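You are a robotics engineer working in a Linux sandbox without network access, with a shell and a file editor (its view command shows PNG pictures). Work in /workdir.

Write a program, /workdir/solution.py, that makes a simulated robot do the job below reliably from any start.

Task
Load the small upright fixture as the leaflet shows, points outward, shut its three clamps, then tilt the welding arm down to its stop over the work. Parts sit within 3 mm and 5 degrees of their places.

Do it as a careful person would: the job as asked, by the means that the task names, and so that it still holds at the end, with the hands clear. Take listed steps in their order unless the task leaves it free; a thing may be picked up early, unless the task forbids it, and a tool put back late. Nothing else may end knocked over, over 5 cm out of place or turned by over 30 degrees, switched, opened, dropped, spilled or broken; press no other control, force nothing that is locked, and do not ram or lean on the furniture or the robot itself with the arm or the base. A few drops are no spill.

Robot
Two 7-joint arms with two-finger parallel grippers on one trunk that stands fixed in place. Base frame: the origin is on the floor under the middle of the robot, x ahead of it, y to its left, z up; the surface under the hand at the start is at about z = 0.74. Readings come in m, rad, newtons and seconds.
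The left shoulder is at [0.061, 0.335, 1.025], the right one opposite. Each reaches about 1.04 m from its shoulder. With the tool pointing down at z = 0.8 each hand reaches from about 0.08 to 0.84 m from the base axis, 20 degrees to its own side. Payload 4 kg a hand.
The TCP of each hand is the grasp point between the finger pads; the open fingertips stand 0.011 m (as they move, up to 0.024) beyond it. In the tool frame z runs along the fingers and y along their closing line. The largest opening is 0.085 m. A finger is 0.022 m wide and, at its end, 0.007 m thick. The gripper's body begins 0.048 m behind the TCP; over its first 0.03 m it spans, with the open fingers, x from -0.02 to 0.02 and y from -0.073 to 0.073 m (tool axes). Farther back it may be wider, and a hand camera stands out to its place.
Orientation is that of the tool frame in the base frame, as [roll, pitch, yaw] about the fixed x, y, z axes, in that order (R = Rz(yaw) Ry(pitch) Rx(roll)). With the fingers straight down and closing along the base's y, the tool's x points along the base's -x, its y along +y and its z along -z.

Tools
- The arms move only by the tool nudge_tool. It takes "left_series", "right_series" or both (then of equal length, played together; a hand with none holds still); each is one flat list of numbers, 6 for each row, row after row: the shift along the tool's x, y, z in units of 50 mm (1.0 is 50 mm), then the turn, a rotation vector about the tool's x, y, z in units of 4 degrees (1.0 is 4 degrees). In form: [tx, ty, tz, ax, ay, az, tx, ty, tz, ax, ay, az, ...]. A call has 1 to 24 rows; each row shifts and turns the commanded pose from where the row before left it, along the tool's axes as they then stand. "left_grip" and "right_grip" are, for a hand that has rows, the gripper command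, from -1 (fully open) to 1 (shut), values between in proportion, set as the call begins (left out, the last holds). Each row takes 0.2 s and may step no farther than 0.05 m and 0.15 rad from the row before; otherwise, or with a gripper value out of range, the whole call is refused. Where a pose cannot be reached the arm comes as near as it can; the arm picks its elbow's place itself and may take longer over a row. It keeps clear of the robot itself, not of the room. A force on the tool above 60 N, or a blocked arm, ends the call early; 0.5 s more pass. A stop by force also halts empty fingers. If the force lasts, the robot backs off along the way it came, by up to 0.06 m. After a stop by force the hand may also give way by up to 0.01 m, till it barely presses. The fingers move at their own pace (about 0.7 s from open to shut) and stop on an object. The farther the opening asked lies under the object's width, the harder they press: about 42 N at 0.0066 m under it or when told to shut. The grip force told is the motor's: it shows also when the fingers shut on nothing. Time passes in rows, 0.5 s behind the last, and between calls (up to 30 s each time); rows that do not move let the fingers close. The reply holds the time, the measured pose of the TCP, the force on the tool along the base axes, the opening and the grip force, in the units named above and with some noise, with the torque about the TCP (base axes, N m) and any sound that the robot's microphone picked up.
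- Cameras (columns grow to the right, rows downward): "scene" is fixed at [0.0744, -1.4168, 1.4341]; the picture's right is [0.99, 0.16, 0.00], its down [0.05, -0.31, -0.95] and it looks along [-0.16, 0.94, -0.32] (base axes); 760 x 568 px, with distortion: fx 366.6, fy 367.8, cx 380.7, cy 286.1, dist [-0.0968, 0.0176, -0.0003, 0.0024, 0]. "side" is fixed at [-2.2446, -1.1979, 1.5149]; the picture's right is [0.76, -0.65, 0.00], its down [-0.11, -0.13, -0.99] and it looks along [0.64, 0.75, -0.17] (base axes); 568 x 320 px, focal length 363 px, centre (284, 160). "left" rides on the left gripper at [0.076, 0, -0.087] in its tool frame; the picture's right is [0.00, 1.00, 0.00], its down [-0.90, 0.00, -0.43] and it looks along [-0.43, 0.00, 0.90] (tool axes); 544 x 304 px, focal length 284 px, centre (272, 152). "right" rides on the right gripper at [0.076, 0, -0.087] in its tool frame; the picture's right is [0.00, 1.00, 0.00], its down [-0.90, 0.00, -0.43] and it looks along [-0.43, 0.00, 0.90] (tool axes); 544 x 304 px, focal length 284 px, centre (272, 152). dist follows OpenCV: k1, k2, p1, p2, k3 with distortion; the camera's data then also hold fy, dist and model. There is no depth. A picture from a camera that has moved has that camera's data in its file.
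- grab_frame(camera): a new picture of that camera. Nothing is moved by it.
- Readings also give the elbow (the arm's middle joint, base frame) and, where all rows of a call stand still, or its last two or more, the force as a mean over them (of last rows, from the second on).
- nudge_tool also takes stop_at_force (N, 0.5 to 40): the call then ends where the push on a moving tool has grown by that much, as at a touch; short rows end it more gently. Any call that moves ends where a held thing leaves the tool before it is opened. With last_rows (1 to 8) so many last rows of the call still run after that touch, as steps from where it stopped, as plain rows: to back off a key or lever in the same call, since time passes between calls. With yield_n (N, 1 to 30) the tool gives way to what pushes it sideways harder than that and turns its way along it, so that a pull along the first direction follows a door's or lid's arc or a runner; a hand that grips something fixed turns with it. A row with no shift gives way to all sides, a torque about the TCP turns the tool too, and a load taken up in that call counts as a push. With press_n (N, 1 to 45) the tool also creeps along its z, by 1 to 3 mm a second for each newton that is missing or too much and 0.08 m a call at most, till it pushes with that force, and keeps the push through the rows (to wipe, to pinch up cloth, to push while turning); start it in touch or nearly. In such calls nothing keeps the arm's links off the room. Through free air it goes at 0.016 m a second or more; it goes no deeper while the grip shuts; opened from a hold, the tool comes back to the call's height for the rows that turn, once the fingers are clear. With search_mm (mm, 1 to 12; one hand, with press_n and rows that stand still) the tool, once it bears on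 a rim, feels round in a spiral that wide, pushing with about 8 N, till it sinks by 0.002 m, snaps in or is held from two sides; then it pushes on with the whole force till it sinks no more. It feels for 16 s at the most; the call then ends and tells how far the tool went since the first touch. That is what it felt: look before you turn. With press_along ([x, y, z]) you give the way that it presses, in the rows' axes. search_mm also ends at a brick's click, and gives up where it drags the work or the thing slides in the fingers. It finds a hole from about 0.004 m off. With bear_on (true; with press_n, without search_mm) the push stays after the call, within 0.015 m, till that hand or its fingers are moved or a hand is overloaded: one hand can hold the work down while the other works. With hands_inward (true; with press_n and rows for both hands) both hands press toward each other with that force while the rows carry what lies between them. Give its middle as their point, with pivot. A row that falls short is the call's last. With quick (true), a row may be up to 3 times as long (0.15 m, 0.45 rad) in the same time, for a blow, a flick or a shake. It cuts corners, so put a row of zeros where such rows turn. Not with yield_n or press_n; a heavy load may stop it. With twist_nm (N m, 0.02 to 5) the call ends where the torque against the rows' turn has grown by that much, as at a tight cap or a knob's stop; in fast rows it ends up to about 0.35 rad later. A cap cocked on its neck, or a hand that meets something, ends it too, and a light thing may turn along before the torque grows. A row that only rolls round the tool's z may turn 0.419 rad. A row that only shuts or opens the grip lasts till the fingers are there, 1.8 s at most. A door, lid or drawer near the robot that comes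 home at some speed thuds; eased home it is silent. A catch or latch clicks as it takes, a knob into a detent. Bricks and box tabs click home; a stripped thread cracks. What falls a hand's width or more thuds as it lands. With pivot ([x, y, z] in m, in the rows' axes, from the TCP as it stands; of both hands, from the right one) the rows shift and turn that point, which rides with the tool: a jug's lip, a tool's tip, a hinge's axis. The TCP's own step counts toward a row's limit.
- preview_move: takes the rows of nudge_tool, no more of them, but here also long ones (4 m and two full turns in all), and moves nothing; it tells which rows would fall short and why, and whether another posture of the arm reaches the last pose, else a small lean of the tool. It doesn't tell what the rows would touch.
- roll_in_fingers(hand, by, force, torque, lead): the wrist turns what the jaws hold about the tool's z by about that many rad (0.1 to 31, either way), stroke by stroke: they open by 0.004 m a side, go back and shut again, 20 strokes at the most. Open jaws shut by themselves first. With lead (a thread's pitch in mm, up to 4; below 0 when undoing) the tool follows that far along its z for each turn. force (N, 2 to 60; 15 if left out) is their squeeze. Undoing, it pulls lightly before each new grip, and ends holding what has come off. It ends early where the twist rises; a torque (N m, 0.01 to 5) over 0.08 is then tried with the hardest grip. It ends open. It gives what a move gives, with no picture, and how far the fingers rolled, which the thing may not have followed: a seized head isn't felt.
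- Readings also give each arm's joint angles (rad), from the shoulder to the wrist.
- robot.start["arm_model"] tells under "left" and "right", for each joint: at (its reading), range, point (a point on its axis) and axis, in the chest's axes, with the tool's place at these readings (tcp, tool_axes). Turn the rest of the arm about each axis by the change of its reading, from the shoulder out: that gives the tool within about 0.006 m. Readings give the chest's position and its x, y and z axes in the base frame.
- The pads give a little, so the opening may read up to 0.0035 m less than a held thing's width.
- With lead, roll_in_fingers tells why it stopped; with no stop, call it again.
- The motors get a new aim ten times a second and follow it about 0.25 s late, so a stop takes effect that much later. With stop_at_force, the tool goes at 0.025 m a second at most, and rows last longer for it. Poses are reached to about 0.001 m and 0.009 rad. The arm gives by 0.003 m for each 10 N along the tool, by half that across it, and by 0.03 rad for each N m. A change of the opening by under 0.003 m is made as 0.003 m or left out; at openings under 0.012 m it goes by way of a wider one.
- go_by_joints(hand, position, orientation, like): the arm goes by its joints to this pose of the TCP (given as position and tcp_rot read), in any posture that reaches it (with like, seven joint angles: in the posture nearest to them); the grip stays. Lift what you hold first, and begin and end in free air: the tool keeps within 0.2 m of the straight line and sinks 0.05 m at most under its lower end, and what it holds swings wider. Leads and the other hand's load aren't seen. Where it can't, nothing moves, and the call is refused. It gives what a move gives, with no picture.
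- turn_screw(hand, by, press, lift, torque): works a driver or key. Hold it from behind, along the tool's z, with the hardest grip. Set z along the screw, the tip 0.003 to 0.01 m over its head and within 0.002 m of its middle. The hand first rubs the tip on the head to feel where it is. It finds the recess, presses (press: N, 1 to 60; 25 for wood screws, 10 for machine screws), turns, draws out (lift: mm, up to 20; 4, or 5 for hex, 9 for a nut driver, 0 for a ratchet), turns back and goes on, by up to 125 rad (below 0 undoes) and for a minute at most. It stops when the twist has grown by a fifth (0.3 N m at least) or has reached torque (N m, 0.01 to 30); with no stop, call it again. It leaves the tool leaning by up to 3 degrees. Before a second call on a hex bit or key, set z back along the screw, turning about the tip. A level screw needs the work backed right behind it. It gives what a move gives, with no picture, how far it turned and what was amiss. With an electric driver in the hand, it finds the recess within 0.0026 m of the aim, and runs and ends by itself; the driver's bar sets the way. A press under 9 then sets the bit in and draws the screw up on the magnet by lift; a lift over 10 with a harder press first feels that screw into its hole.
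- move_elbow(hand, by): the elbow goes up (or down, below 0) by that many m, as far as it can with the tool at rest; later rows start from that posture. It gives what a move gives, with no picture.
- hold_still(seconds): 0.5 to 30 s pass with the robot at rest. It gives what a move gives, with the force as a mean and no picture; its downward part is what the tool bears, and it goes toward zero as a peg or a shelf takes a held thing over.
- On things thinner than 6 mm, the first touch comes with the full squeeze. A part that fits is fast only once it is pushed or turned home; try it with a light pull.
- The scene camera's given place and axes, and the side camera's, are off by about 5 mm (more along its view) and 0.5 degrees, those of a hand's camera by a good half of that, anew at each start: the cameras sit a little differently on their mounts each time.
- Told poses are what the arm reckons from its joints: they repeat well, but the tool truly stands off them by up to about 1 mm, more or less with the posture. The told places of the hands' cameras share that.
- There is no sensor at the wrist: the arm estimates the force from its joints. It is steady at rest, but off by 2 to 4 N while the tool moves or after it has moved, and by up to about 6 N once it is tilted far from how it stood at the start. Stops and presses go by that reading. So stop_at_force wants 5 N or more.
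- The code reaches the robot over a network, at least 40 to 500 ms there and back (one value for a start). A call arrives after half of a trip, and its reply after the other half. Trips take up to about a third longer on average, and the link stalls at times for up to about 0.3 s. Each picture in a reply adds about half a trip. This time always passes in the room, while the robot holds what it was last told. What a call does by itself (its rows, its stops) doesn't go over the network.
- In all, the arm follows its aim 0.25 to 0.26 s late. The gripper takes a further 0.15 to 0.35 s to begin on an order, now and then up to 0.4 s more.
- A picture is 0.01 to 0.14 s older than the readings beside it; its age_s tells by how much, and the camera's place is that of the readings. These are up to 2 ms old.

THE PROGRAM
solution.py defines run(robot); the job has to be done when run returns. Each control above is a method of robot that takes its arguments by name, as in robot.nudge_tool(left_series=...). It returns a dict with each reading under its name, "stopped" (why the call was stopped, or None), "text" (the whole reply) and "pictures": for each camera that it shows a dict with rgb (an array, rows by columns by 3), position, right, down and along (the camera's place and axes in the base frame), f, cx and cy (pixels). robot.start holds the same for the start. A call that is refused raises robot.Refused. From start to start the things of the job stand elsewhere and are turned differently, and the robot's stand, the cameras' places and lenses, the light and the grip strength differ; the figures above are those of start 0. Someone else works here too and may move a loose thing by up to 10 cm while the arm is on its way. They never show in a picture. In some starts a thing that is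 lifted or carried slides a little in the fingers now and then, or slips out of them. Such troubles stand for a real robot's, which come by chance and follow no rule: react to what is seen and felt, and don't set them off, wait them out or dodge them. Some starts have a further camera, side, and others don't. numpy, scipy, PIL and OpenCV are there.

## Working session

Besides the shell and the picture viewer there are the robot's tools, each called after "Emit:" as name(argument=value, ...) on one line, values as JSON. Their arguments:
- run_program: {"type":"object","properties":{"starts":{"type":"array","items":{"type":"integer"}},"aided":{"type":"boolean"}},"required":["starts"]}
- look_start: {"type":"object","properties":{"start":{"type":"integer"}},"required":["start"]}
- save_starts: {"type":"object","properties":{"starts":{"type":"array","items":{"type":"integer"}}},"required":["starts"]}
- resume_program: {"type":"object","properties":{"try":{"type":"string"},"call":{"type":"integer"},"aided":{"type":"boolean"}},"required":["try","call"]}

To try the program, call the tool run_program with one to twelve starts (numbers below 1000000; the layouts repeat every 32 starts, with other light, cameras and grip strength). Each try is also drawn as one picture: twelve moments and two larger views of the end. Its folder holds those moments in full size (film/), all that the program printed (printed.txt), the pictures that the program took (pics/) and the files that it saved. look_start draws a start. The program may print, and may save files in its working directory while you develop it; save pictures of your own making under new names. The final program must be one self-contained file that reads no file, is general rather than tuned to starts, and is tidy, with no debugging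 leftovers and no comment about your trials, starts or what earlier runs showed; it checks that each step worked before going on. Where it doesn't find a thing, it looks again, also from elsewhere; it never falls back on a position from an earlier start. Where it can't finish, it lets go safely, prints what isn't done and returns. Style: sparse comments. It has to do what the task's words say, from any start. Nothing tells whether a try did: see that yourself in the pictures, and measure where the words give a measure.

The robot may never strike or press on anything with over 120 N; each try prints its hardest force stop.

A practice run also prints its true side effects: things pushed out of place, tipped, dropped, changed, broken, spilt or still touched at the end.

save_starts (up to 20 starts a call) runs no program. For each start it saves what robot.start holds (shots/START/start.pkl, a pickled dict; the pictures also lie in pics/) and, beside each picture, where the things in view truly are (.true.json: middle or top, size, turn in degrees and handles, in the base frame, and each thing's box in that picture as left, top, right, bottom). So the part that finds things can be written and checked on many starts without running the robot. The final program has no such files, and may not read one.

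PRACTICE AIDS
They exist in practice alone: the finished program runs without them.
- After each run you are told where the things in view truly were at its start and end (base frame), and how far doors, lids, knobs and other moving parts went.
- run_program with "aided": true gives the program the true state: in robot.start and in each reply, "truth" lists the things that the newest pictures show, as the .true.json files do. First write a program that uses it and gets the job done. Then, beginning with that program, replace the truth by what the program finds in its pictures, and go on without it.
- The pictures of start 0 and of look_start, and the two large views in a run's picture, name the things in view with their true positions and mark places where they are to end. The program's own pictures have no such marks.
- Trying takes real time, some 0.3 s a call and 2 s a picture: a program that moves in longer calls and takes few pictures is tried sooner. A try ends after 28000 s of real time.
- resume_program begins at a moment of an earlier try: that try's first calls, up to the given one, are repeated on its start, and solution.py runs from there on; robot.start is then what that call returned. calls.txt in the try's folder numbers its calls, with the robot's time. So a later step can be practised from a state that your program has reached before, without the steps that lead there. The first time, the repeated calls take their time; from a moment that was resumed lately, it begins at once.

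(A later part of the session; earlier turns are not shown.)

```bash
cd /workdir; cat dev/src/70_handle.py
```

```text
# ---------------------------------------------------------------- moving parts

@dataclass(eq=False)
class Place:
    """Where a part is to stand. It comes in by one of the ways, each a list of offsets, and is let go at one of
    the releases; both come with a cost. A place without a name is a spot on the bench."""
    name: str
    kind: Kind
    pose: np.ndarray
    ways: list
    releases: list
    slack: float = 30.  # how far above its release a part may bear on something
    play: float = 3.  # how far from its pose along x it may stand before it is clamped
    spread: float = 14.  # how far the fingers open
    lean: float = 95.  # how far the hand may lean from the vertical
    part: Part = None

    def fault(self, pose):
        """The distance and the angle by which a part is off this place."""
        offset = carry(pose, self.kind.middle) - carry(self.pose, self.kind.middle)
        return offset, min(apart(pose @ s, self.pose)[1] for s in self.kind.symmetries)

    def holds(self, pose):
        offset, angle = self.fault(pose)
        return (np.abs(offset) < (self.play, 4, 3)).all() and angle < 6


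def fixture_slots():
    feet, uprights = [], []
    for name, side in (('right', -1), ('left', 1)):
        nest = shift(0, side * NEST_Y, NEST_Z)
        ways = [(0, [shift(-60, side * 3, 22), shift(z=9)]),
                (0.4, [shift(-75, side * 3, 20) @ about(nest[:3, 3], turn(y=20)), shift(-25, 0, 9), shift(z=8)]),
                (1, [shift(-85, side * 3, 12) @ about(nest[:3, 3], turn(y=12)), shift(-55, 0, 6), shift(z=6)])]
        feet.append(Place(name + ' foot', FOOT, nest, ways, [(0, nest)], slack=1.9, spread=8))
        pose = shift(z=5) @ nest @ turn(z=90 - 90 * side)
        ways = [(0, [shift(-85, side * 1.5, 32), shift(-1.5, side * 1.5, 32)])]
        releases = [(0, shift(-0.3, side * 1.3) @ pose)]
        uprights.append(Place(name + ' upright', UPRIGHT, pose, ways, releases, slack=6, play=5, lean=32))
    # The hand only fits between the uprights leaning toward the robot, so the tube is set down on its near edge.
    releases = [(lean / 40 + abs(x + 7) / 10, shift(x, 0, 79) @ about((-8, 0, -8), turn(y=-lean)))
                for lean in (0, 6, 10, 14, 18, 22) for x in (-3, -5, -7, -9)]
    ways = [(0, [shift(z=155), shift(z=132)])]
    return feet + uprights + [Place('cross tube', CROSS, shift(-1.6, 0, 79), ways, releases, slack=3, play=11, spread=6, lean=45)]


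class Transfer(namedtuple('Transfer', 'arm grasp pick place release way route', defaults=[()])):
    """A part's move: the grasp in its frame, the tool's pose at the pick, and where and by which way it is let go."""

    @property
    def path(self):
        return [offset @ self.release @ self.grasp for offset in (*self.way, np.eye(4))]

    @property
    def approach(self):
        return [backed(self.pick, CLEAR), self.pick, shift(z=LIFT) @ self.pick]


CLEAR, LIFT = 22, 15
Station = namedtuple('Station', 'place release way')


def backed(tool, distance):
    return tool @ shift(z=-distance)


class Planner(Watch):
    """Chooses arms, grasps and spots on the bench that take a part to its slot, and the routes between them."""

    def __init__(self, robot):
        super().__init__(robot)
        self.failures = []

    def cramp(self, part, tools, steps, width, least):
        """The cost of the hand's nearness to other things over the steps(tools); infinite under the least clearance."""
        hand, obstacles, gap = hand_boxes(round(width)), self.obstacles([part])[:-1], np.full(len(tools), 12.)
        for poses in steps(tools):
            live = np.flatnonzero(gap > least)
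            for batch in np.array_split(live, 1 + len(live) // 1000) if len(live) else ():
                boxes = poses[batch, None] @ hand
                fingers, body = lowest(boxes[:, :10]), lowest(boxes[:, 10:])
                gap[batch] = np.min([gap[batch], gaps(boxes, obstacles, 12), 12 * (fingers > 1), body - 8], 0)
        return np.where(gap > least, 3 / np.maximum(gap, least), np.inf)

    def stretch(self, tools, lean):
        """A first guess at the cost of some tool poses, for each arm."""
        span = np.stack([arm.chain.span(inv(arm.base) @ tools) for arm in self.arms_in_use], -1)
        cost = np.maximum(0, 320 - span) / 60 + np.maximum(0, span - 660) / 80
        for k, arm in enumerate(self.arms_in_use):
            cost[..., k] += 0.2 * arm.parked + self.misgiving(arm, tools)
        able = (span > 258) & (span < 725) & (-tools[..., 2, 2, None] > np.cos(np.radians(lean)))
        return np.where(able, cost, np.inf)

    def misgiving(self, arm, tools):
        """The extra cost of poses near which something has failed before."""
        return sum(1.5 * (norm((tools - pose) * (60, 60, 60, 1), axis=(-2, -1)) < 20) for other, pose in self.failures if other is arm)

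    def picks(self, part, poses, grasps):
        """The costs, by pose, grasp and arm, of taking hold of a part."""
        tools = poses[:, None] @ grasps
        costs = self.stretch(tools, 53)
        able = np.isfinite(costs).any(2)
        costs[able] += self.cramp(part, tools[able], lambda t: (t, backed(t, CLEAR / 2), backed(t, CLEAR), shift(z=LIFT) @ t),
                                  part.kind.width + 14, 1.2)[:, None]
        return costs

    def puts(self, part, place, grasps):
        """A place's stations and the costs, by station, grasp and arm, of putting a part there and drawing back."""
        more, releases = map(np.array, zip(*place.releases))
        tools = releases[:, None] @ grasps
        reach = self.stretch(tools, place.lean) + more[:, None, None]
        able, stations, costs = np.isfinite(reach).any(2), [], []
        for cost, way in place.ways:
            offsets = dense([offset @ place.pose for offset in way] + [place.pose], 15, 5)[::-1] @ inv(place.pose)
            stations += [Station(place, release, way) for release in releases]
            costs.append(reach + cost)
            costs[-1][able] += self.cramp(part, tools[able], lambda t: (offset @ t for offset in offsets),
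                                          part.kind.width + place.spread, 0.5)[:, None]
        return stations, np.concatenate(costs)

    def spots(self, part, goal):
        """The place made of free spots on the bench, on the way to a goal, at which a part can be set down."""
        kind, free = part.kind, self.free.astype(np.uint8)
        for b in np.concatenate([self.things([part]), self.clutter]):
            corners = np.stack(BENCH_GRID.index(carry(b, CORNERS))[::-1], 1).astype(np.int32)
            cv2.fillConvexPoly(free, cv2.convexHull(corners), 0)
        room, points = cv2.distanceTransform(free, cv2.DIST_L2, 3) * BENCH_GRID.cell, BENCH_GRID.points[::8, ::8]
        cost = np.maximum(0, 85 - room[::8, ::8]) / 40 + np.maximum(0, 150 - brink(points)) / 120
        order = cost + (roundabout(points, part.middle) + roundabout(points, goal - (100, 0, 0))) / 500
        order[(room[::8, ::8] < 36) | (points[..., 0] > 190)] = np.inf
        rests = [max((rest @ s for rest in kind.rests for s in kind.symmetries), key=lambda r: r[2, :3] @ part.pose[2, :3])]
        releases = []
        for _ in range(16):
            k = np.unravel_index(order.argmin(), order.shape)
            if np.isfinite(order[k]):
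                poses = (shift(*points[k]) @ turn(z=yaw) @ rest for yaw in range(0, 360, 30)
                         for rest in rests + [np.eye(4)] * (kind is UPRIGHT))
                releases += [(cost[k], pose) for pose in poses if room[BENCH_GRID.index(carry(pose, kind.points))].min() > 12]
            order[norm(points - points[k], axis=2) < 60] = np.inf
        if not releases:
            raise NoWay('no free spot on the bench')
        return Place('', kind, np.eye(4), [(0, [shift(z=38)])], releases)

    def plan(self, part, slot):
        """The first transfer on a part's way to its slot, with regrips if need be. Without a slot it is just set down."""
        kind, holder = part.kind, next((arm for arm in self.arms if arm.load is part), None)
        costs, grasps = kind.every_grasp([(np.inf, inv(holder.hold))] if holder else [])
        first = self.picks(part, part.pose[None], grasps)[0] + costs[:, None]
        if holder:
            first[:] = np.inf
            first[0, self.arms_in_use.index(holder)] = 0
        some = np.argsort(first.min(1))[:1 if holder else 20]
        if not slot:
            return self.cheapest(part, grasps[some], first[None, some], *self.puts(part, self.spots(part, part.middle), grasps[some]))
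        goals, last = self.puts(part, slot, grasps)
        turns, count = np.array(kind.symmetries), len(grasps) // len(kind.symmetries)
        twins = norm((inv(turns)[:, None] @ turns)[:, :, None] - turns, axis=(3, 4)).argmin(2)
        goals = [goal._replace(release=goal.release @ s) for s in inv(turns) for goal in goals]
        last = np.concatenate([last[:, np.add.outer(twin * count, range(count)).ravel()] for twin in twins])
        if direct := self.cheapest(part, grasps, first[None], goals, last, 30 if holder else 10):
            return direct
        some = np.unique(np.r_[some, np.argsort(last.min((0, 2)) + costs)[:30], np.argsort(costs)[:24]])
        spots, middle = self.puts(part, self.spots(part, slot.pose[:3, 3]), grasps[some])
        picks = self.picks(part, np.array([spot.release for spot in spots]), grasps[some]) + costs[some, None]
        return self.cheapest(part, grasps[some], np.r_[picks, first[None, some]], spots + goals, np.r_[middle, last[:, some]])

    def hemmed_in(self, slot):
        """The loose parts of other kinds that the hand could hardly get at once a slot is filled."""
        loose = [part for part in self.parts if not part.slot and part.kind is not slot.kind]
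        self.parts.append(Part(slot.kind, slot.pose))
        costs = [self.picks(part, part.pose[None], part.kind.every_grasp()[1]).min() for part in loose]
        log('   hemmed', np.array(costs))  # DEV
        self.parts.pop()
        return [part for part, cost in zip(loose, costs) if cost > 1.8]

    def cheapest(self, part, grasps, picks, stations, puts, bound=999):
        """The first transfer of the best chain, if that costs less than a bound. Spots come first both in picks and in stations;
        then follows the part's own pose in picks, and the goals in stations. Chains are tried out in the order of their
        guessed costs, and what one trial shows corrects the guesses for similar transfers."""
        start, releases = len(picks) - 1, np.array([station.release for station in stations])
        poses, nodes = np.r_[releases[:start], [part.pose]], np.where(np.arange(len(stations)) < start, np.arange(len(stations)), -1)
        ends = np.array([carry(station.way[0] @ station.release, part.kind.middle) for station in stations])
        ahead, edges = np.where(nodes < 0, 0, np.inf), []
        for sources, count in ((range(start), 12), (range(start), 12), ([start], 2000)):
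            known = ahead.copy()
            for k in sources:
                turning = np.degrees(np.arccos(((releases[:, :3, :3] * poses[k, :3, :3]).sum((1, 2)) / 2 - 0.5).clip(-1, 1)))
                way = 3 + roundabout(ends, carry(poses[k], part.kind.middle)) / 350 + turning / 200
                guess = picks[k] + puts + way[:, None, None]
                for arm in range(picks.shape[2]):
                    total = (guess[..., arm] + known[:, None]).ravel()
                    best = [n for n in np.argpartition(total, min(count, total.size - 1))[:count] if np.isfinite(total[n])]
                    edges += [(k, *divmod(n, len(grasps)), arm, guess[..., arm].flat[n]) for n in best]
                    if k < start:
                        ahead[k] = min(ahead[k], total.min())
        if not edges:
            return None
        *indices, cost = np.unique(edges, axis=0).T
        source, station, grasp, arm = np.array(indices, int)
        target, stage, trials, effort = nodes[station], np.zeros(len(cost), int), {}, 0
        traits = [(tools[:, :3, [0, 2, 3]] * (1, 1.6, 1 / 130)).reshape(-1, 9)
                  for tools in (poses[source] @ grasps[grasp], releases[station] @ grasps[grasp])]
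        while effort < 700:
            doubted, to_go = cost + (2 - stage) * effort / 120, np.r_[np.full(start + 1, np.inf), 0]
            for _ in range(4):
                np.minimum.at(to_go, source, doubted + to_go[target])
            if to_go[start] > bound:
                break
            chain = []
            while not chain or target[chain[-1]] >= 0:
                chain.append(np.where(source == (target[chain[-1]] if chain else start), doubted + to_go[target], np.inf).argmin())
            e = min(chain[::-1], key=lambda e: stage[e])
            if stage[e] == 2:
                log('   chain', effort, [(trials[e].arm.name, trials[e].release[:3, 3].round(), cost[e].round(1)) for e in chain])  # DEV
                return trials[chain[0]]
            held = source[e] == start and self.arms_in_use[arm[e]].load is part
            if stage[e] == 0:
                trials[e] = Transfer(self.arms_in_use[arm[e]], grasps[grasp[e]], poses[source[e]] @ grasps[grasp[e]], *stations[station[e]])
                surprise, causes = self.try_postures(trials[e], held)
            else:
                trials[e], surprise = self.try_route(part, trials[e], held)
                causes = (0, 1)
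            log('   trial', stage[e], trials[e].arm.name, pp(trials[e].pick @ inv(DOWN)), pp(trials[e].path[-1] @ inv(DOWN)), cost[e].round(1), round(surprise, 1), causes)  # DEV
            likeness = np.exp(-sum(((traits[k] - traits[k][e]) ** 2).sum(1) for k in causes)) * (arm == arm[e]) * (stage <= stage[e])
            cost = np.maximum(1, cost + likeness * min(surprise, 4) / 2)
            cost[e] += surprise - min(surprise, 4) / 2
            effort += 1 + stage[e] * (8 if surprise < np.inf else 24)
            stage[e] += 1
        return None

    def least_strain(self, arm, path, from_here=False):
        if from_here:
            return self.strain(arm, arm.joints[None], dense(path, 45, 10), self.surroundings(arm))[0][0]
        postures = self.postures(arm, path, planning=True)
        return postures[0][0] if postures else np.inf

    def try_postures(self, transfer, held):
        """How much more awkward than usual a transfer is for the arm, and at which of its ends."""
        arm, path = transfer.arm, transfer.path
        apiece = 0 if held else self.least_strain(arm, transfer.approach), self.least_strain(arm, path)
        if max(apiece) == np.inf:
            return np.inf, [np.argmax(apiece)]
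        lattice = Lattice(shift(z=30) @ transfer.pick, path[0], np.zeros(3), (0, 0, 1))
        in_one = (self.least_strain(arm, [transfer.pick, *lattice.sketch(turned), *path], held) + k
                  for k, turned in enumerate(lattice.turns))
        return next((total for total in in_one if total < 4 + max(apiece)), 4 + max(apiece)) - 0.7, (0, 1)

    def try_route(self, part, transfer, held):
        """A transfer with its route, and how much worse than usual that is."""
        arm, start = transfer.arm, transfer.pick if held else transfer.approach[-1]
        q = [arm.joints] if held else [q for _, q in self.postures(arm, transfer.approach[::-1], planning=True)]
        route = q and self.route(arm, np.array(q), start, transfer.path, part, inv(transfer.grasp), planning=True)
        if not route:
            return transfer, np.inf
        usual = 0.5 + roundabout(start[:3, 3], transfer.path[0][:3, 3]) / 200 + transfer.path[0][2, 3] / 120
        return transfer._replace(route=route.poses), (route.cost - usual) / 2


def squared(hold):
    """A part's pose in the hand once the pads have centred it and turned its nearest face to them."""
    axis = hold[:3, np.abs(hold[1, :3]).argmax()]
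    spin = np.degrees(np.cross(axis * np.sign(axis[1]), (0, 1, 0)))
    hold = about(PADS, turn(*spin)) @ hold
    return shift(y=-hold[1, 3]) @ hold


class Handler(Planner):
    """Picks and places."""

    def pick(self, part, plan):
        """Takes hold of a part, unless it turns out to lie otherwise than the plan assumes."""
        arm, kind, planned = plan.arm, part.kind, part.pose
        self.inspect(arm, part, plan.pick, [*plan.approach, *plan.route, *plan.path])
        if apart(plan.pick, part.pose @ plan.grasp) > (6,) or apart(planned, part.pose)[1] > 5:
            return
        arm.grip(kind.width + 14)
        self.travel(arm, [*plan._replace(pick=part.pose @ plan.grasp).approach, *plan.route, *plan.path])
        self.tag = 'confirm ' + kind.name  # DEV
        self.locate(part, [self.snap(arm)], 6, glimpse=True)
        tool = part.pose @ plan.grasp
        arm.go([backed(tool, 12)], step=5, touch=10)
        arm.go([backed(tool, 4)], step=3, touch=8, trim=True)
        arm.move([tool], step=2, touch=8, trim=True)
        if apart(arm.tool, tool)[0] > 3:
            raise Setback('the fingers met something')
        arm.grip(0)
        if abs(arm.width - kind.width + 1) > 3:
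            raise Lost(part, 'was not between the fingers')
        arm.load, arm.hold, arm.down = part, squared(inv(arm.tool) @ part.pose), -arm.tool[2, :3]
        rest = arm.tool @ arm.hold
        arm.go([shift(z=LIFT) @ arm.tool], step=5, touch=20)
        self.check_hold(arm)
        slide, pivot = apart(inv(arm.hold) @ shift(*PADS), plan.grasp @ shift(*PADS))
        if slide > 7.5 or pivot > 9:
            self.lower(arm, rest)
            self.let_go(arm, rest, 14)
            arm.go([backed(arm.tool, CLEAR)], step=5, touch=12)

    def lower(self, arm, release, slack=0.):
        """Lowers the load until it bears on something; returns how far above its release that is."""
        tool, height = release @ inv(arm.hold), arm.load.middle[2] - carry(release, arm.load.kind.middle)[2]
        arm.go([shift(z=height) @ tool], step=3, touch=10)
        stops = [z for z in (height - 4, height - 9, 12, 6) if 5 < z < height - 3]
        for z in sorted(stops, reverse=True) + [-3, -8, -14]:
            for _ in range(3):
                before = arm.tool[2, 3]
                trouble = arm.move([shift(z=z) @ tool], step=2 if before - tool[2, 3] < 45 else 4, touch=7, trim=True)
                arm.mind_load()
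                height = arm.tool[2, 3] - tool[2, 3]
                if not trouble or height < slack or before - arm.tool[2, 3] < 0.7:
                    break
            if trouble:
                log('lowered to', round(height, 2))  # DEV
                return height
        arm.hold = inv(tool) @ shift(z=10) @ release
        raise Setback('nothing bears the part')

    @staticmethod
    def let_go(arm, release, spread):
        part, arm.load = arm.load, None
        part.pose = shift(*(part.middle - carry(release, part.kind.middle))[:2]) @ release
        arm.grip(part.kind.width + spread)

    def refitted(self, plan):
        """The plan for the hold as it now is, if the hand still fits."""
        arm, place = plan.arm, plan.place
        route = [arm.tool, *(pose @ inv(arm.hold @ plan.grasp) for pose in plan.route[1:])]
        plan = plan._replace(grasp=inv(arm.hold), route=route)
        same_way = replace(place, ways=[(0, plan.way)], releases=[(0, plan.release)])
        return plan if np.isfinite(self.puts(arm.load, same_way, plan.grasp[None])[1]).any() else None

    def passable(self, plan):
        """Whether the arm, as it now stands with its load, can go a plan's route and path."""
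        arm = plan.arm
        gap = gaps(dense(plan.route, 10, 3)[:, None] @ arm.boxes(), self.surroundings(arm), 9)
        return gap.min() > min(3, gap[0] - 1, gap[-1] - 1) and self.least_strain(arm, [*plan.route, *plan.path], True) < np.inf

    def put(self, plan):
        """Brings the load to its place and lets go, unless it has slid so far that the plan no longer holds."""
        arm, place, part = plan.arm, plan.place, plan.arm.load
        self.drive(arm, plan.route)
        for k in range(len(plan.way)):
            if k:
                arm.go([plan.path[k]], step=5, touch=10)
            self.check_hold(arm)
            if (plan := self.refitted(plan)) is None:
                return
            if apart(arm.tool, plan.path[k])[0] > 2:
                arm.go([plan.path[k]], step=4, touch=10)
        for x, y in [(0, 0), (0, 0), (0, 1.3), (0, -1.3), (1.3, 0), (-1.3, 0)]:
            if self.lower(arm, shift(x, y) @ plan.release, place.slack * bool(place.name)) < place.slack:
                break
            arm.go([shift(z=12) @ arm.tool], step=4)
            self.check_hold(arm)
        else:
            arm.go([plan.way[-1] @ plan.release @ inv(arm.hold)], step=5, touch=15)
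            raise Setback(f'the {part.kind.name} does not go home')
        self.let_go(arm, plan.release, place.spread)
        if place.name:
            part.slot, place.part = place, part
        arm.go([offset @ arm.tool for offset in plan.way[::-1]], step=5, touch=12)
        if place.name:
            self.settle(arm, place)

    def settle(self, arm, slot):
        """Checks how a part stands in its slot after it was let go."""
        self.tag = 'settle ' + slot.kind.name  # DEV
        slot.part.pose = shift(*(slot.part.middle - carry(slot.pose, slot.kind.middle))[:2]) @ slot.pose
        self.check_slot(slot, [self.snap(arm)])

    def check_slot(self, slot, views):
        part = slot.part
        self.locate(part, views, 4, tilt=1, shade=0.7)
        log('slot', slot.name, *slot.fault(part.pose))  # DEV
        if not slot.holds(part.pose):
            part.slot = slot.part = None
            raise Setback(f'the {slot.name} does not sit right')
```

```bash
cd /workdir; cat dev/show.py dev/zoom.py dev/tloc.py dev/hook.py dev/truthutil.py dev/lg.sh
```

```text
# show.py run cols scale shot...   (overlay of the model as it stood when the shot was taken)
import sys; sys.path.insert(0,'/workdir/dev')
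import warnings; warnings.simplefilter('ignore')
from off import *
import off
KN={k.name:k for k in (FOOT,UPRIGHT,CROSS)}
def open_run(run):
    d=glob.glob(f'/workdir/runs/{int(run):03d}_*')[0] if str(run).isdigit() else run
    r=R(); r.start,shots=pickle.load(open(d+'/shots.pkl','rb'))
    if shots[0]['lens'].shape!=(4,4):
        keep=sol._LOG[0]; sol._LOG[0]=open('/dev/null','w')
        for hand in ('left','right'):
            j=Job(r); arm=j.arms[hand=='left']
            for a in j.arms: a.base=a.mean_base=shots[-1]['base']
            j.calibrate(arm,[View(arm,r.start['pictures'][hand])]+[View(arm,s['pic']) for s in shots[:4] if s['hand']==hand])
            for s in shots:
                if s['hand']==hand: s['lens']=arm.lens; s['base_']=arm.mean_base
        for s in shots: s['base']=s['base_']
        sol._LOG[0]=keep; pickle.dump((r.start,shots),open(d+'/shots.pkl','wb'))
    return r,shots
def restore(r,sh):
    j=Job(r); arm=j.arms[sh['hand']=='left']; arm.readings.update(sh['last']); arm.readings['truth']=sh['truth']
    for a in j.arms: a.base=a.mean_base=sh['base']; a.wood=sh['wood']
    arm.lens=sh['lens']; arm.calibrated=True; j.arms_in_use=list(j.arms)
    for n,p,s in sh['parts']:
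        q=Part(KN[n],p); q.slot=s or None; j.parts.append(q)
    if sh['load'] is not None: arm.load=j.parts[sh['load']]; arm.hold=sh['hold']
    for l,a in zip((*j.clamps,j.welder),sh['levers']): l.angle=a
    return j,arm,View(arm,sh['pic'])
if __name__=='__main__':
    r,shots=open_run(sys.argv[1]); ims=[]; sol._LOG[0]=open('/dev/null','w')
    for k in sys.argv[4:]:
        sh=shots[int(k.rstrip('p'))]; j,arm,v=restore(r,sh); j.register(v)
        if arm.load: arm.load.pose=arm.tool@arm.hold
        items=[] if k.endswith('p') else [(p.kind.edges,p.pose,j.blockers(p),(0,255,0)) for p in j.parts]
        im=draw(v,items,float(sys.argv[3]),rgb=sh['pic']['rgb']); cv2.putText(im,k+' '+sh['tag'],(4,14),0,0.5,(0,255,255),1); ims.append(im)
    mont(ims,int(sys.argv[2]))
# zoom.py scale cols run:shot:x0,x1,y0,y1[:p] ...   crop given in the upside-down picture
import sys; sys.path.insert(0,'/workdir/dev')
from show import *
sc=int(sys.argv[1]); ims=[]; sol._LOG[0]=open('/dev/null','w')
for a in sys.argv[3:]:
    run,k,c,*p=a.split(':'); r,shots=open_run(glob.glob('/workdir/runs/'+run.replace('s','_start'))[0]); sh=shots[int(k)]; j,arm,v=restore(r,sh); j.register(v)
    if arm.load: arm.load.pose=arm.tool@arm.hold
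    items=[] if p else [(q.kind.edges,q.pose,j.blockers(q),(0,255,0)) for q in j.parts]
    x0,x1,y0,y1=[int(t)*sc for t in c.split(',')]
    ims.append(draw(v,items,sc,rgb=sh['pic']['rgb'])[y0:y1,x0:x1])
mont(ims,int(sys.argv[2]))
import sys; sys.path.insert(0,'/workdir/dev')
from show import *
import io
for run in sys.argv[1:]:
    r,shots=open_run(run); B=truth_base(r.start['truth'])
    for k,sh in enumerate(shots):
        t=sh['tag'].split()
        if not t or t[0] not in('inspect','confirm','settle'): continue
        sol._LOG[0]=open('/dev/null','w'); j,arm,v=restore(r,sh); j.register(v)
        c=[p for p in j.parts if p.kind.name.split()[0]==t[1] and bool(p.slot)==(t[0]=='settle')]
        if not c: continue
        ax=v.pose; p=min(c,key=lambda p:np.arccos(unit(carry(inv(ax),p.middle))@unit(np.array([0,-.12,1.]))))
        sol._LOG[0]=buf=io.StringIO(); t0=time.time()
        try: j.locate(p,[v],*{'inspect':(12,),'confirm':(6,.3,.3,True),'settle':(4,1,.7)}[t[0]]); res=''
        except Lost: res='LOST'
        print(run[-7:],k,t[0][:4],buf.getvalue().strip()[7:].replace('  ',' '),res,'%.1fs'%(time.time()-t0))
import pickle as _pickle, time as _time
np.set_printoptions(precision=2, suppress=True, linewidth=200, legacy='1.25')
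_LOG = [None]
_SHOTS = []
_T0 = _time.process_time()
_N = [0]
def log(*a, **k):
    if _LOG[0] is None:
        _LOG[0] = open('log.txt', 'w')
    print(*a, **k, file=_LOG[0], flush=True)
def pp(T):
    return '%s %s' % (np.round(T[:3, 3], 1), np.round(Rotation.from_matrix(T[:3, :3]).as_euler('xyz', degrees=True), 1))
def log_call(arm, control, arguments, reply):
    _N[0] += 1
    extra = [l for l in reply['text'].split('\n') if l.strip() and not l.startswith(('left_', 'right_', 'time', 'chest', 'left joints', 'right joints', 'truth'))]
    a = {k: (len(v) // 6 if k.endswith('series') else v) for k, v in arguments.items() if k not in ('position', 'orientation', 'like')}
    if control == 'grab_frame':
        log('   #%d grab %s' % (_N[0], arm.name)); return
    log('   #%d t=%.0f cpu=%.0f %s %s -> %s w=%.1f F=%s' % (_N[0], reply.get('time', 0), _time.process_time() - _T0, control[:5], a, pp(arm.tool @ inv(DOWN)), arm.width, arm.force), (reply['stopped'] or '')[:90], load_err(arm), str(extra)[:300] if extra else '')
def keep_shot(cell, view):
    arm = view.arm
    _SHOTS.append(dict(hand=arm.name, pic=arm.readings['pictures'][arm.name], truth=arm.readings.get('truth'), tag=getattr(cell, 'tag', ''), call=_N[0],
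        last={k: v for k, v in arm.readings.items() if k not in ('pictures', 'truth', 'arm_model')}, base=arm.mean_base, lens=arm.lens, wood=arm.wood,
        load=None if arm.load not in cell.parts else cell.parts.index(arm.load), hold=arm.hold, parts=[(p.kind.name, p.pose, p.slot is not None) for p in cell.parts],
        levers=[l.angle for l in (*cell.clamps, cell.welder)]))
    log('   shot', len(_SHOTS) - 1, getattr(cell, 'tag', ''))
def save_shots(robot):
    _pickle.dump((robot.start, _SHOTS), open('shots.pkl', 'wb'))
def log_truth(cell, part):
    truth = cell.arms[0].readings.get('truth')
    if not truth: return ''
    e = truth_err(part, truth, truth_base(cell.robot.start['truth']))
    return 'ERR %s' % (None if e is None else np.round(e, 1))
def load_err(arm):
    truth = arm.readings.get('truth')
    if not truth or arm.load is None: return ''
    e = truth_err(arm.load, truth, truth_base(arm.robot.start['truth']))
    return 'LOAD %s' % (None if e is None else np.round(e, 1))
def truth_base(truth):
    T = {t['name']: t for t in truth}
    m, w = T['middle fixture clamp lever'], T['welding arm']
    yaw = np.degrees(np.arctan2(m['axis'][1], m['axis'][0])) - 90
    yaw = 15 * round(yaw / 15) if abs(yaw - 15 * round(yaw / 15)) < 1 else yaw
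    R = turn(z=yaw)
    o = (np.array(m['pivot']) * 1000 - carry(R, (-74, 0, 87)) + np.array(w['pivot']) * 1000 - carry(R, (125, 8, 85))) / 2
    return inv(shift(*o) @ R)
def lever_now(cell):
    return {t['name'][:6]: t['now'] for t in cell.arms[0].readings.get('truth', []) if 'now' in t and 'plunger' not in t['name']}
KINDS = {'spigot foot': FOOT, 'pointed upright': UPRIGHT, 'short cross tube': CROSS}
def truth_err(part, truth, B):
    c = [(norm(carry(B, np.array(t['centre']) * 1000) - part.middle), t) for t in truth if KINDS.get(t['name']) is part.kind]
    if not c: return None
    t = min(c, key=lambda i: i[0])[1]
    d = part.middle - carry(B, np.array(t['centre']) * 1000)
    P = inv(B) @ part.pose
    if part.kind is UPRIGHT and t['tilt'] > 45: a = (np.degrees(np.arctan2(P[1, 2], P[0, 2])) - t['yaw'] - 90 + 180) % 360 - 180
    elif part.kind is CROSS: a = (np.degrees(np.arctan2(P[1, 1], P[0, 1])) - t['yaw'] + 90) % 180 - 90
    else: a = (np.degrees(np.arctan2(P[1, 0], P[0, 0])) - t['yaw'] + 45) % 90 - 45
    return np.r_[d, a, t['tilt']]
#!/bin/bash
# lg.sh folder : condensed log
grep -vE "hold_ |^   shot|^register|   cand|grab |go_by|^   #.*nudge|   trial|   route|   swung|   fits|   hemmed|^clutter|^calibrate|^part " $1/log.txt | sed -E 's/ +/ /g; s/\[ /[/g; s/ \]/]/g' | cut -c1-${2:-170}
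```

```bash
cd /workdir; export OMP_NUM_THREADS=1 OPENBLAS_NUM_THREADS=1; timeout 200 python dev/show.py runs/013_start3 2 1.6 27p 27 34p 34 37p 37 2>&1 | tail -5
```

```text
(no output)
```

View /tmp/a.png

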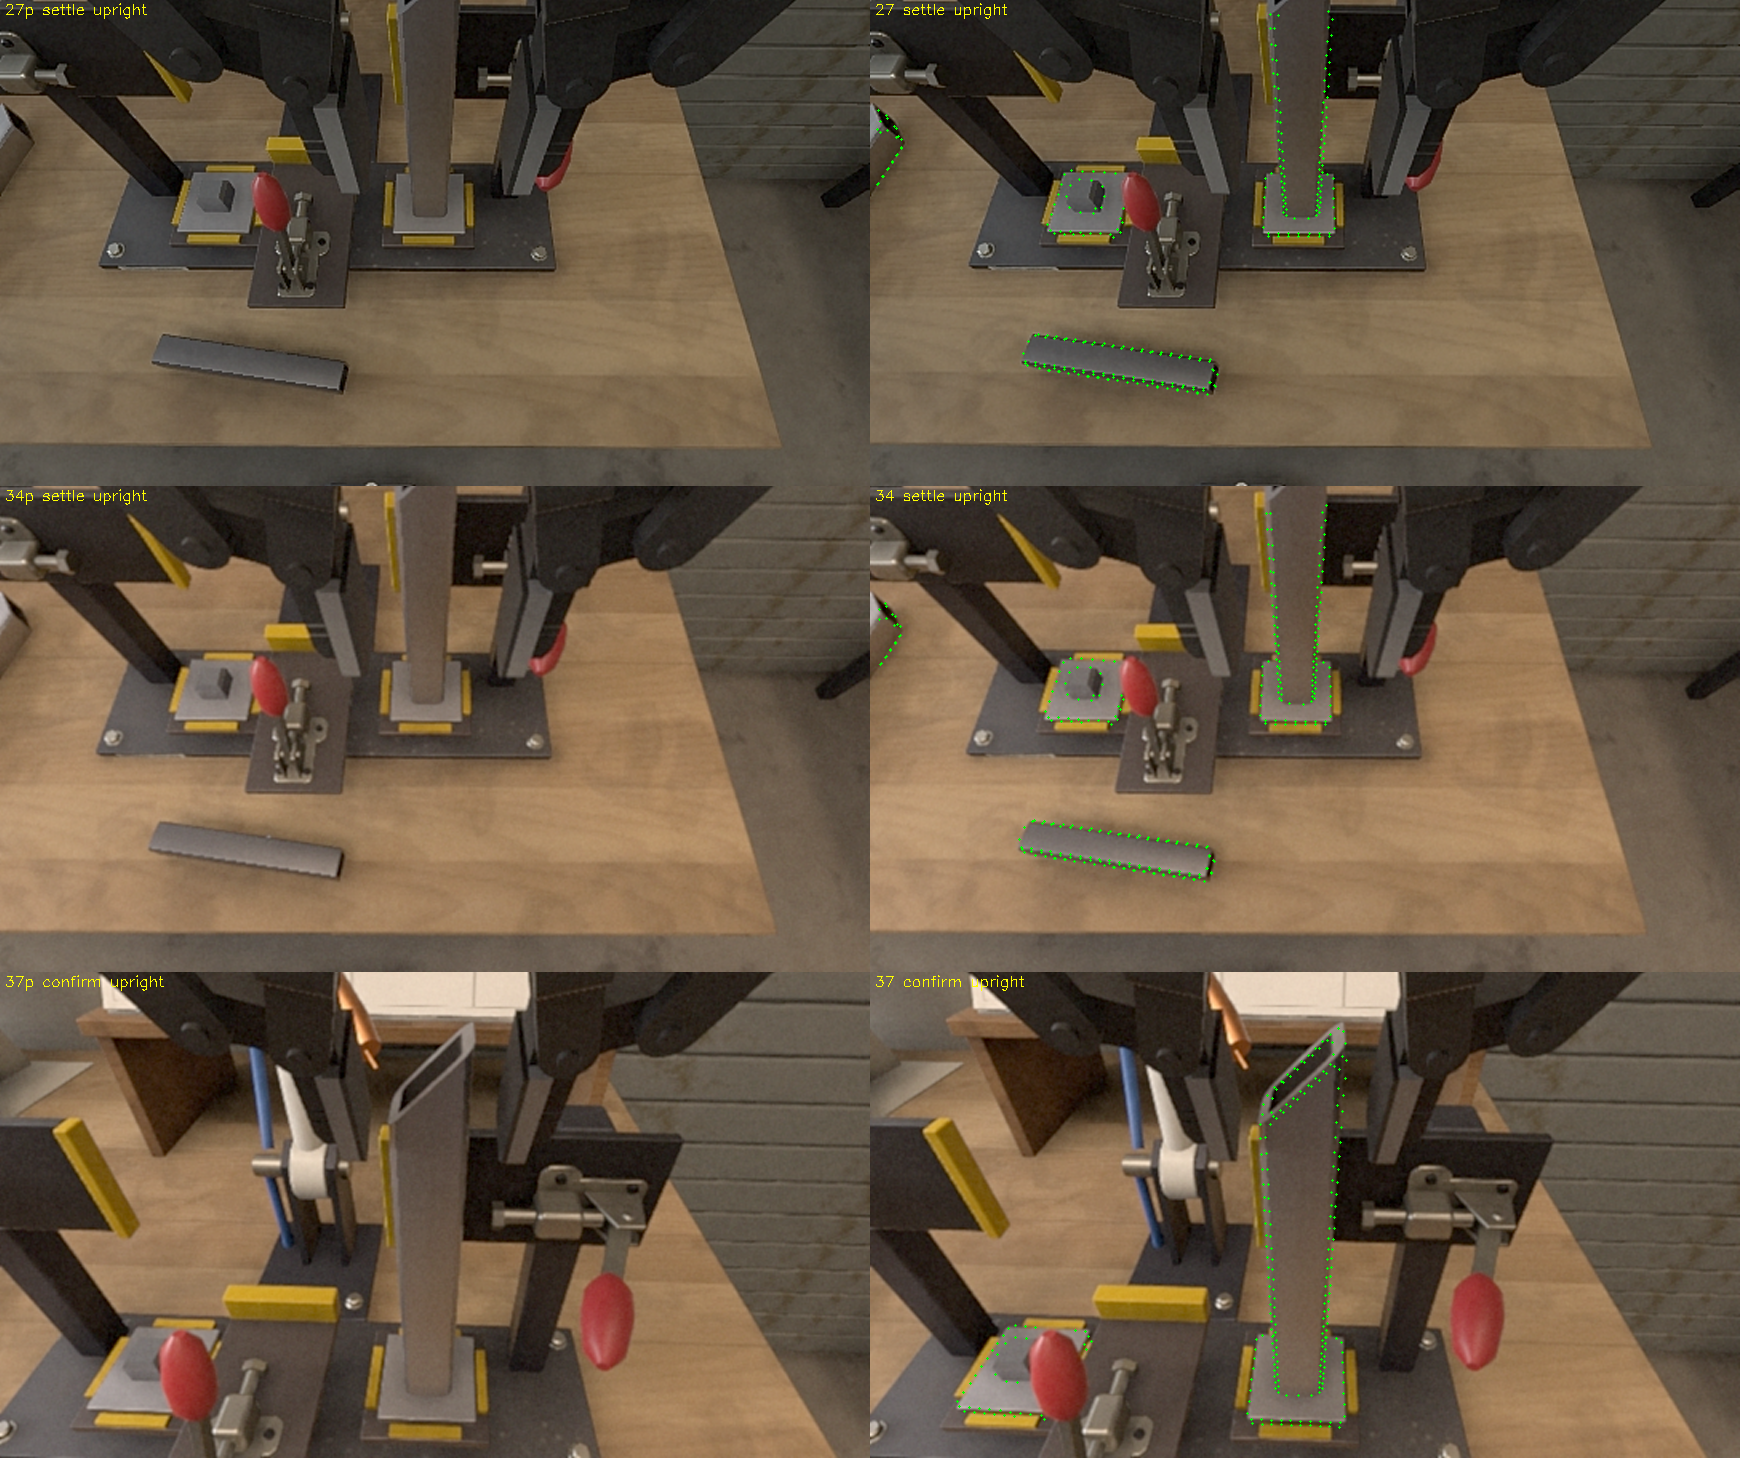

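```bash
cd /workdir; grep -l "left the tool" runs/*/log.txt runs/*/calls.txt runs/*/printed.txt 2>/dev/null; for f in $(grep -l "left the tool" runs/*/log.txt); do echo == $f; grep -B14 -A3 "left the tool" $f | sed -E 's/ +/ /g; s/\[ /[/g; s/ \]/]/g' | cut -c1-260 | head -40; done; ls -la --time-style=full-iso runs/ | tail -18 | awk '{print $7, $9}'
```

```text
runs/009_start17/log.txt
== runs/009_start17/log.txt
register [-0.02 -0.44 0.09 -0.02 0.04 -0.] 231 0.54
refit foot [0.73 -1.71 0.05 -0.02 0.01 0.26] 0.69 70 [153. -239.6 0.] [-0. -0.1 72.] ERR [2. 1.4 0. 1.]
 #69 t=163 cpu=9 nudge {'right_series': 2, 'stop_at_force': 10} -> [147.1 -258.7 39.3] [0.3 -45.1 71.9] w=32.7 F=[-0.71 -2.4 1.1] 
 #70 t=164 cpu=9 nudge {'right_series': 3, 'stop_at_force': 8} -> [147.9 -252.4 34.8] [0.3 -45.1 71.7] w=32.7 F=[-0.71 -2.5 1.8] 
 #71 t=166 cpu=9 nudge {'right_series': 3, 'stop_at_force': 8} -> [150. -250.4 31.6] [-0.6 -44.9 72.5] w=32.7 F=[-2.61 -2.49 2.3] 
 #72 t=168 cpu=9 nudge {'right_series': 5, 'right_grip': 1.0} -> [149.9 -250.4 31.9] [-0.5 -44.9 72.4] w=18.3 F=[-2.31 -1.59 2.9] 
 #73 t=169 cpu=9 nudge {'right_series': 4, 'stop_at_force': 20} -> [149.5 -250.8 46.6] [-0.5 -44.8 72.5] w=18.3 F=[-0.11 -2. -1.8] 
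 #74 t=170 cpu=9 hold_ {'seconds': 0.5} -> [149.6 -250.7 47.1] [-0.5 -44.8 72.5] w=18.3 F=[-0.21 -2.3 -2.3] 
 #75 grab right
 shot 12 hold foot
register [-0.17 -0.62 0.13 0.03 0.04 0.] 266 0.53
hold [-1.47 -0. -0.71 -0.01 0.27 0.01] 56 0.16 ERR [0.4 2.2 11.4 1.1]
PUT left foot right left foot 2.29 [0. 75.2 29.8] [0. 0. 0.]
 #76 t=174 cpu=10 nudge {'right_series': 10} -> [149.8 -250.8 216.3] [-0.5 -44.8 72.5] w=18.3 F=[-1.11 -2.1 -0.6] 
 #77 t=180 cpu=10 nudge {'right_series': 24, 'stop_at_force': 16} -> [54.3 -138.1 217.5] [-0.7 -44.9 48.4] w=0.0 F=[-2.31 -2.29 0.7] stopped in row 15 (right hand): the held thing left the tool; the commanded pose is now the measured one ['heard: thud', 'stopp
11:01:18.845222710 003_start0
11:04:26.285230616 004_start0
11:09:45.365244074 005_start0
11:19:21.349268369 006_start0
11:36:49.853312593 007_start0
11:39:32.557319455 008_start0
12:37:30.973466169 009_start17
13:05:16.461536417 010_start12
12:57:07.153515778 010_start15
13:13:48.773558025 010_start3
13:11:26.049552005 010_start5
15:15:43.577866551 011_start3
15:22:45.005884326 012_start1
15:23:09.297885351 012_start12
15:22:46.017884369 012_start3
15:23:03.973885126 012_start8
15:37:42.661922188 013_start12
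15:37:56.061922753 013_start3
```

```bash
cd /workdir; cat dev/fake.py; cat dev/fakeall.sh dev/off.py dev/sub.py dev/build.py
```

```text
# Kinematic stand-in for the robot: tests planning only, with true poses in place of vision.
import sys; sys.path.insert(0,'/workdir/dev')
from off import *
import os,traceback
class Fake:
    class Refused(Exception): pass
    def __init__(s,start):
        s.start=start; s.r=dict(start); s.ch={h:Chain(start,h) for h in('left','right')}; s.t=0; s.calls=0; s.swings=0; s.job=None; s.pics=0; s.mingap=99; s.log=[]
        s.q={h:np.array(start[h+'_joint angles']) for h in s.ch}; s.aim={h:s.ch[h].forward(s.q[h][None])[0][0] for h in s.ch}
        for h in s.ch: s.set(h)
        s.start=dict(s.r)
    def set(s,h):
        T=s.ch[h].forward(s.q[h][None])[0][0]
        s.r[h+'_position']=T[:3,3]/1000; s.r[h+'_tcp_rot']=Rotation.from_matrix(T[:3,:3]).as_euler('xyz'); s.r[h+'_joint angles']=s.q[h].copy()
    def reply(s,stopped=None,text=''):
        s.calls+=1; s.t+=0.6; return dict(s.r,stopped=stopped,text=text,time=s.t)
    def hold_still(s,seconds): s.t+=seconds; return s.reply()
    def nudge_tool(s,left_series=None,right_series=None,left_grip=None,right_grip=None,stop_at_force=None):
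        h='left' if left_series else 'right'; rows=np.reshape(left_series or right_series,(-1,6)); g=left_grip if h=='left' else right_grip
        assert len(rows)<=24 and norm(rows[:,:3],axis=1).max()<=1 and norm(rows[:,3:],axis=1).max()*4<=8.59
        arm=s.job.arms[h=='left']
        if g is not None:
            w=85*(1-g)/2; T=arm.base@s.aim[h]
            for p in s.job.parts:
                if gaps((T@box(-10,10,-5,5,0,20))[None,None],p.boxes(),1)[0]<0: w=max(w,p.kind.width-1)
            if norm(T[:3,3]-s.job.welder.grip(s.job.welder.angle))<15: w=max(w,24)
            s.r[h+'_opening']=w/1000
        for row in rows:
            nxt=s.aim[h]@twist(row*(50,50,50,4,4,4)); s.t+=max(0.2,norm(row[:3])*50/25*bool(stop_at_force))
            if stop_at_force and s.floor is not None and (arm.base@nxt)[2,3]<s.floor-0.5:
                s.set(h); s.r[h+'_position'][2]+=(s.floor-(arm.base@s.aim[h])[2,3])/1000; return s.reply('force')
            Q,m=s.ch[h].follow(s.q[h][None],[nxt,nxt])
            if s.ch[h].margin(Q[0,-1])<0 or norm(s.ch[h].forward(Q[:,-1])[0][0,:3,3]-nxt[:3,3])>1:
                s.set(h); return s.reply(text='out of reach')
            s.q[h]=Q[0,-1]; s.aim[h]=nxt
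        s.set(h); return s.reply()
    floor=None
    def go_by_joints(s,hand,position,orientation,like):
        s.q[hand]=np.array(like); s.aim[hand]=s.ch[hand].forward(s.q[hand][None])[0][0]; s.set(hand); s.t+=2.5; s.swings+=1; return s.reply()
def truth_parts(r,B):
    out=[]
    for t in r.truth:
        k=KINDS.get(t['name'])
        if not k: continue
        c=carry(B,np.array(t['centre'])*1000); R=frame(B[:3,:3])@turn(z=t['yaw'])
        if k is UPRIGHT: R=R@turn(z=90)@turn(y=90)
        if k is CROSS: R=R@turn(z=90)
        c[2]={FOOT:11,UPRIGHT:12.5,CROSS:10}[k]
        out.append(Part(k,shift(*c)@R@shift(*-k.middle)))
    return out
class FJob(Job):
    def snap(s,arm): s.robot.pics+=1; return None
    def register(s,v): pass
    def locate(s,*a,**k): pass
    def confirm(s,*a,**k): s.robot.pics+=1
    def map_bench(s,v): pass
    def check_hold(s,arm): s.robot.pics+=1
    def calibrate(s,arm,own): arm.calibrated=True
    def find_fixture(s):
        B=s.B
        for arm in s.arms: arm.base=arm.mean_base=B
        for arm in s.arms[::-1]:
            for x,y,hd in ((0,60,15),(60,150,75)):
                try: s.look(arm,(x,arm.side*y,30),440,-arm.side*hd)
                except NoWay as e: log('NOLOOK',arm.name,e)
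            arm.calibrated=True
        s.arms_in_use=list(s.arms)
    def survey(s,*a,**k):
        s.parts=s.P; s.free=on_bench(BENCH_GRID.points)
        s.clutter=np.array([box(-200,250,480,900,0,100)]+[shift(-20,y)@box(-60,60,-13,13,0,25) for y in(383,440)]+[shift(100,y)@box(-19,19,-19,19,0,25) for y in(375,440)])
    def lower(s,arm,release,slack=0):
        s.robot.floor=(release@inv(arm.hold))[2,3]
        try: return super().lower(arm,release,slack)
        finally: s.robot.floor=None; s.robot.aim[arm.name]=arm.aim
    def lever_angle(s,arm,lever):
        angles = np.arange(-15, lever.travel + 16)
        points = np.array([carry(lever.pose(a), [(lever.radius + r, 0, 0) for r in range(-9, 10, 3)]) for a in angles])
        s.look(arm, points[15:-15:8, 3], 170 + lever.radius, like=arm.tool, but=lever); return lever.travel
    def tilt(s,lever): super().tilt(lever); lever.home=True
import io
class Tee(io.StringIO):
    def __init__(s,v): super().__init__(); s.v=v; s.line=''
    def write(s,t):
        s.line+=t
        if s.line.endswith('\n'):
            if s.v>1 or s.v and not s.line.startswith(('   #','   swung','lowered','   route ')): print('%5.1f'%time.process_time(),s.line[:-1][:180],flush=True)
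            s.line=''
        return super().write(t)
def trial(st,verbose=False,mod=None):
    r=load_start(st); f=Fake(r.start); j=FJob(f); f.job=j; j.B=truth_base(r.truth); j.P=truth_parts(r,j.B)
    if mod: mod(j)
    buf=Tee(verbose); sol._LOG[0]=buf; t=time.process_time(); err=''
    try: j.work(); j.leave(); err=str([n for n,_ in j.to_do()] or '')
    except Exception as e: trial.exc=e; err=traceback.format_exc(limit=-4) if not isinstance(e,Setback) else repr(e)+' '+' '.join(x.name for x in traceback.extract_tb(e.__traceback__))
    trial.job=j
    L=buf.getvalue().split('\n')
    print(st,'parts',len(j.P),'t=%d calls=%d swings=%d pics=%d cpu=%.0f'%(f.t,f.calls,f.swings,f.pics,time.process_time()-t),' '.join(l.split()[3][0]+('>' if 'None' not in l else '_') if l.startswith('PICK') else '!' for l in L if l.startswith(('PICK','SETBACK'))),err,flush=True)
if __name__=='__main__':
    v=sys.argv.count('-v')
    for st in [int(a) for a in sys.argv[1:] if a!='-v'] or range(22): trial(st,v)
#!/bin/bash
# fakeall.sh starts...
cd /workdir; python dev/build.py out=/tmp/sol.py >/dev/null
export NOBUILD=1 OMP_NUM_THREADS=1 OPENBLAS_NUM_THREADS=1
echo ${@:-$(seq 0 21)} | tr ' ' '\n' | xargs -P2 -I{} sh -c 'timeout 270 python -W ignore dev/fake.py {} || echo {} TIMEOUT' 2>&1 | sort -n
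import sys,subprocess,pickle,json,time,glob
import os
if not os.environ.get('NOBUILD'): subprocess.run([sys.executable,'/workdir/dev/build.py','out=/tmp/sol.py'],stdout=subprocess.DEVNULL)
sys.path.insert(0,'/tmp')
from sol import *
import sol
sol._LOG[0]=sys.stdout
class R:
    class Refused(Exception): pass
def load_start(s):
    r=R(); r.start=pickle.load(open(f'/workdir/shots/{s}/start.pkl','rb'))
    T={}
    for c in ('scene','right','left','side'):
        try:
            for t in json.load(open(f'/workdir/shots/{s}/pics/000_{c}.true.json'))['things']: T[t['name']+str(t['centre'])]=t
        except FileNotFoundError: pass
    r.truth=list(T.values()); return r
def draw(view,items,sc=2,g=0.7,rgb=None):
    im=cv2.resize((255*(rgb[...,::-1]/255.)**g).astype(np.uint8),None,fx=sc,fy=sc,interpolation=cv2.INTER_CUBIC)
    for edges,pose,bl,col,*oh in items:
        P,_,_=view.edge_samples(edges,inv(view.pose)@pose,inv(pose)@bl,*oh)
        for u,v in (view.project(carry(inv(view.pose)@pose,P))+.5)*sc-.5: cv2.circle(im,(int(round(u)),int(round(v))),1,col,-1)
    return im[::-1,::-1].copy()
def mont(ims,cols,out='/tmp/a.png'):
    h=max(i.shape[0] for i in ims);w=max(i.shape[1] for i in ims); rows=(len(ims)+cols-1)//cols
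    M=np.zeros((rows*h,cols*w,3),np.uint8)
    for k,i in enumerate(ims): M[k//cols*h:k//cols*h+i.shape[0],k%cols*w:k%cols*w+i.shape[1]]=i
    cv2.imwrite(out,M)
def sub(f,a,b,n=1):
    f='/workdir/dev/src/'+f if '/' not in f else f
    s=open(f).read(); assert s.count(a)>=1,(f,a); assert n==0 or s.count(a)==n,(f,a,s.count(a)); open(f,'w').write(s.replace(a,b))
import sys,glob,re
# build.py [final] [extra files...]
args=sys.argv[1:]; final='final' in args; extra=[a for a in args if a.endswith('.py') and not a.startswith('out=')]
out=[a[4:] for a in args if a.startswith('out=')]; out=out[0] if out else '/workdir/solution.py'
parts=[]
for f in sorted(glob.glob('/workdir/dev/src/*.py')):
    t=open(f).read().strip('\n')
    if t.startswith('    '): parts[-1]+='\n\n'+t
    else: parts.append(t)
if not final: parts.insert(1,open('/workdir/dev/hook.py').read().strip('\n'))
if not final: extra.insert(0,'/workdir/dev/truthutil.py')
parts+=[open(f).read().strip('\n') for f in extra]
s='\n\n\n'.join(parts)+'\n'
if final: s=''.join(l for l in s.splitlines(True) if not l.rstrip().endswith('# DEV'))
open(out,'w').write(s); print(out,len(s.splitlines()),'lines')
```

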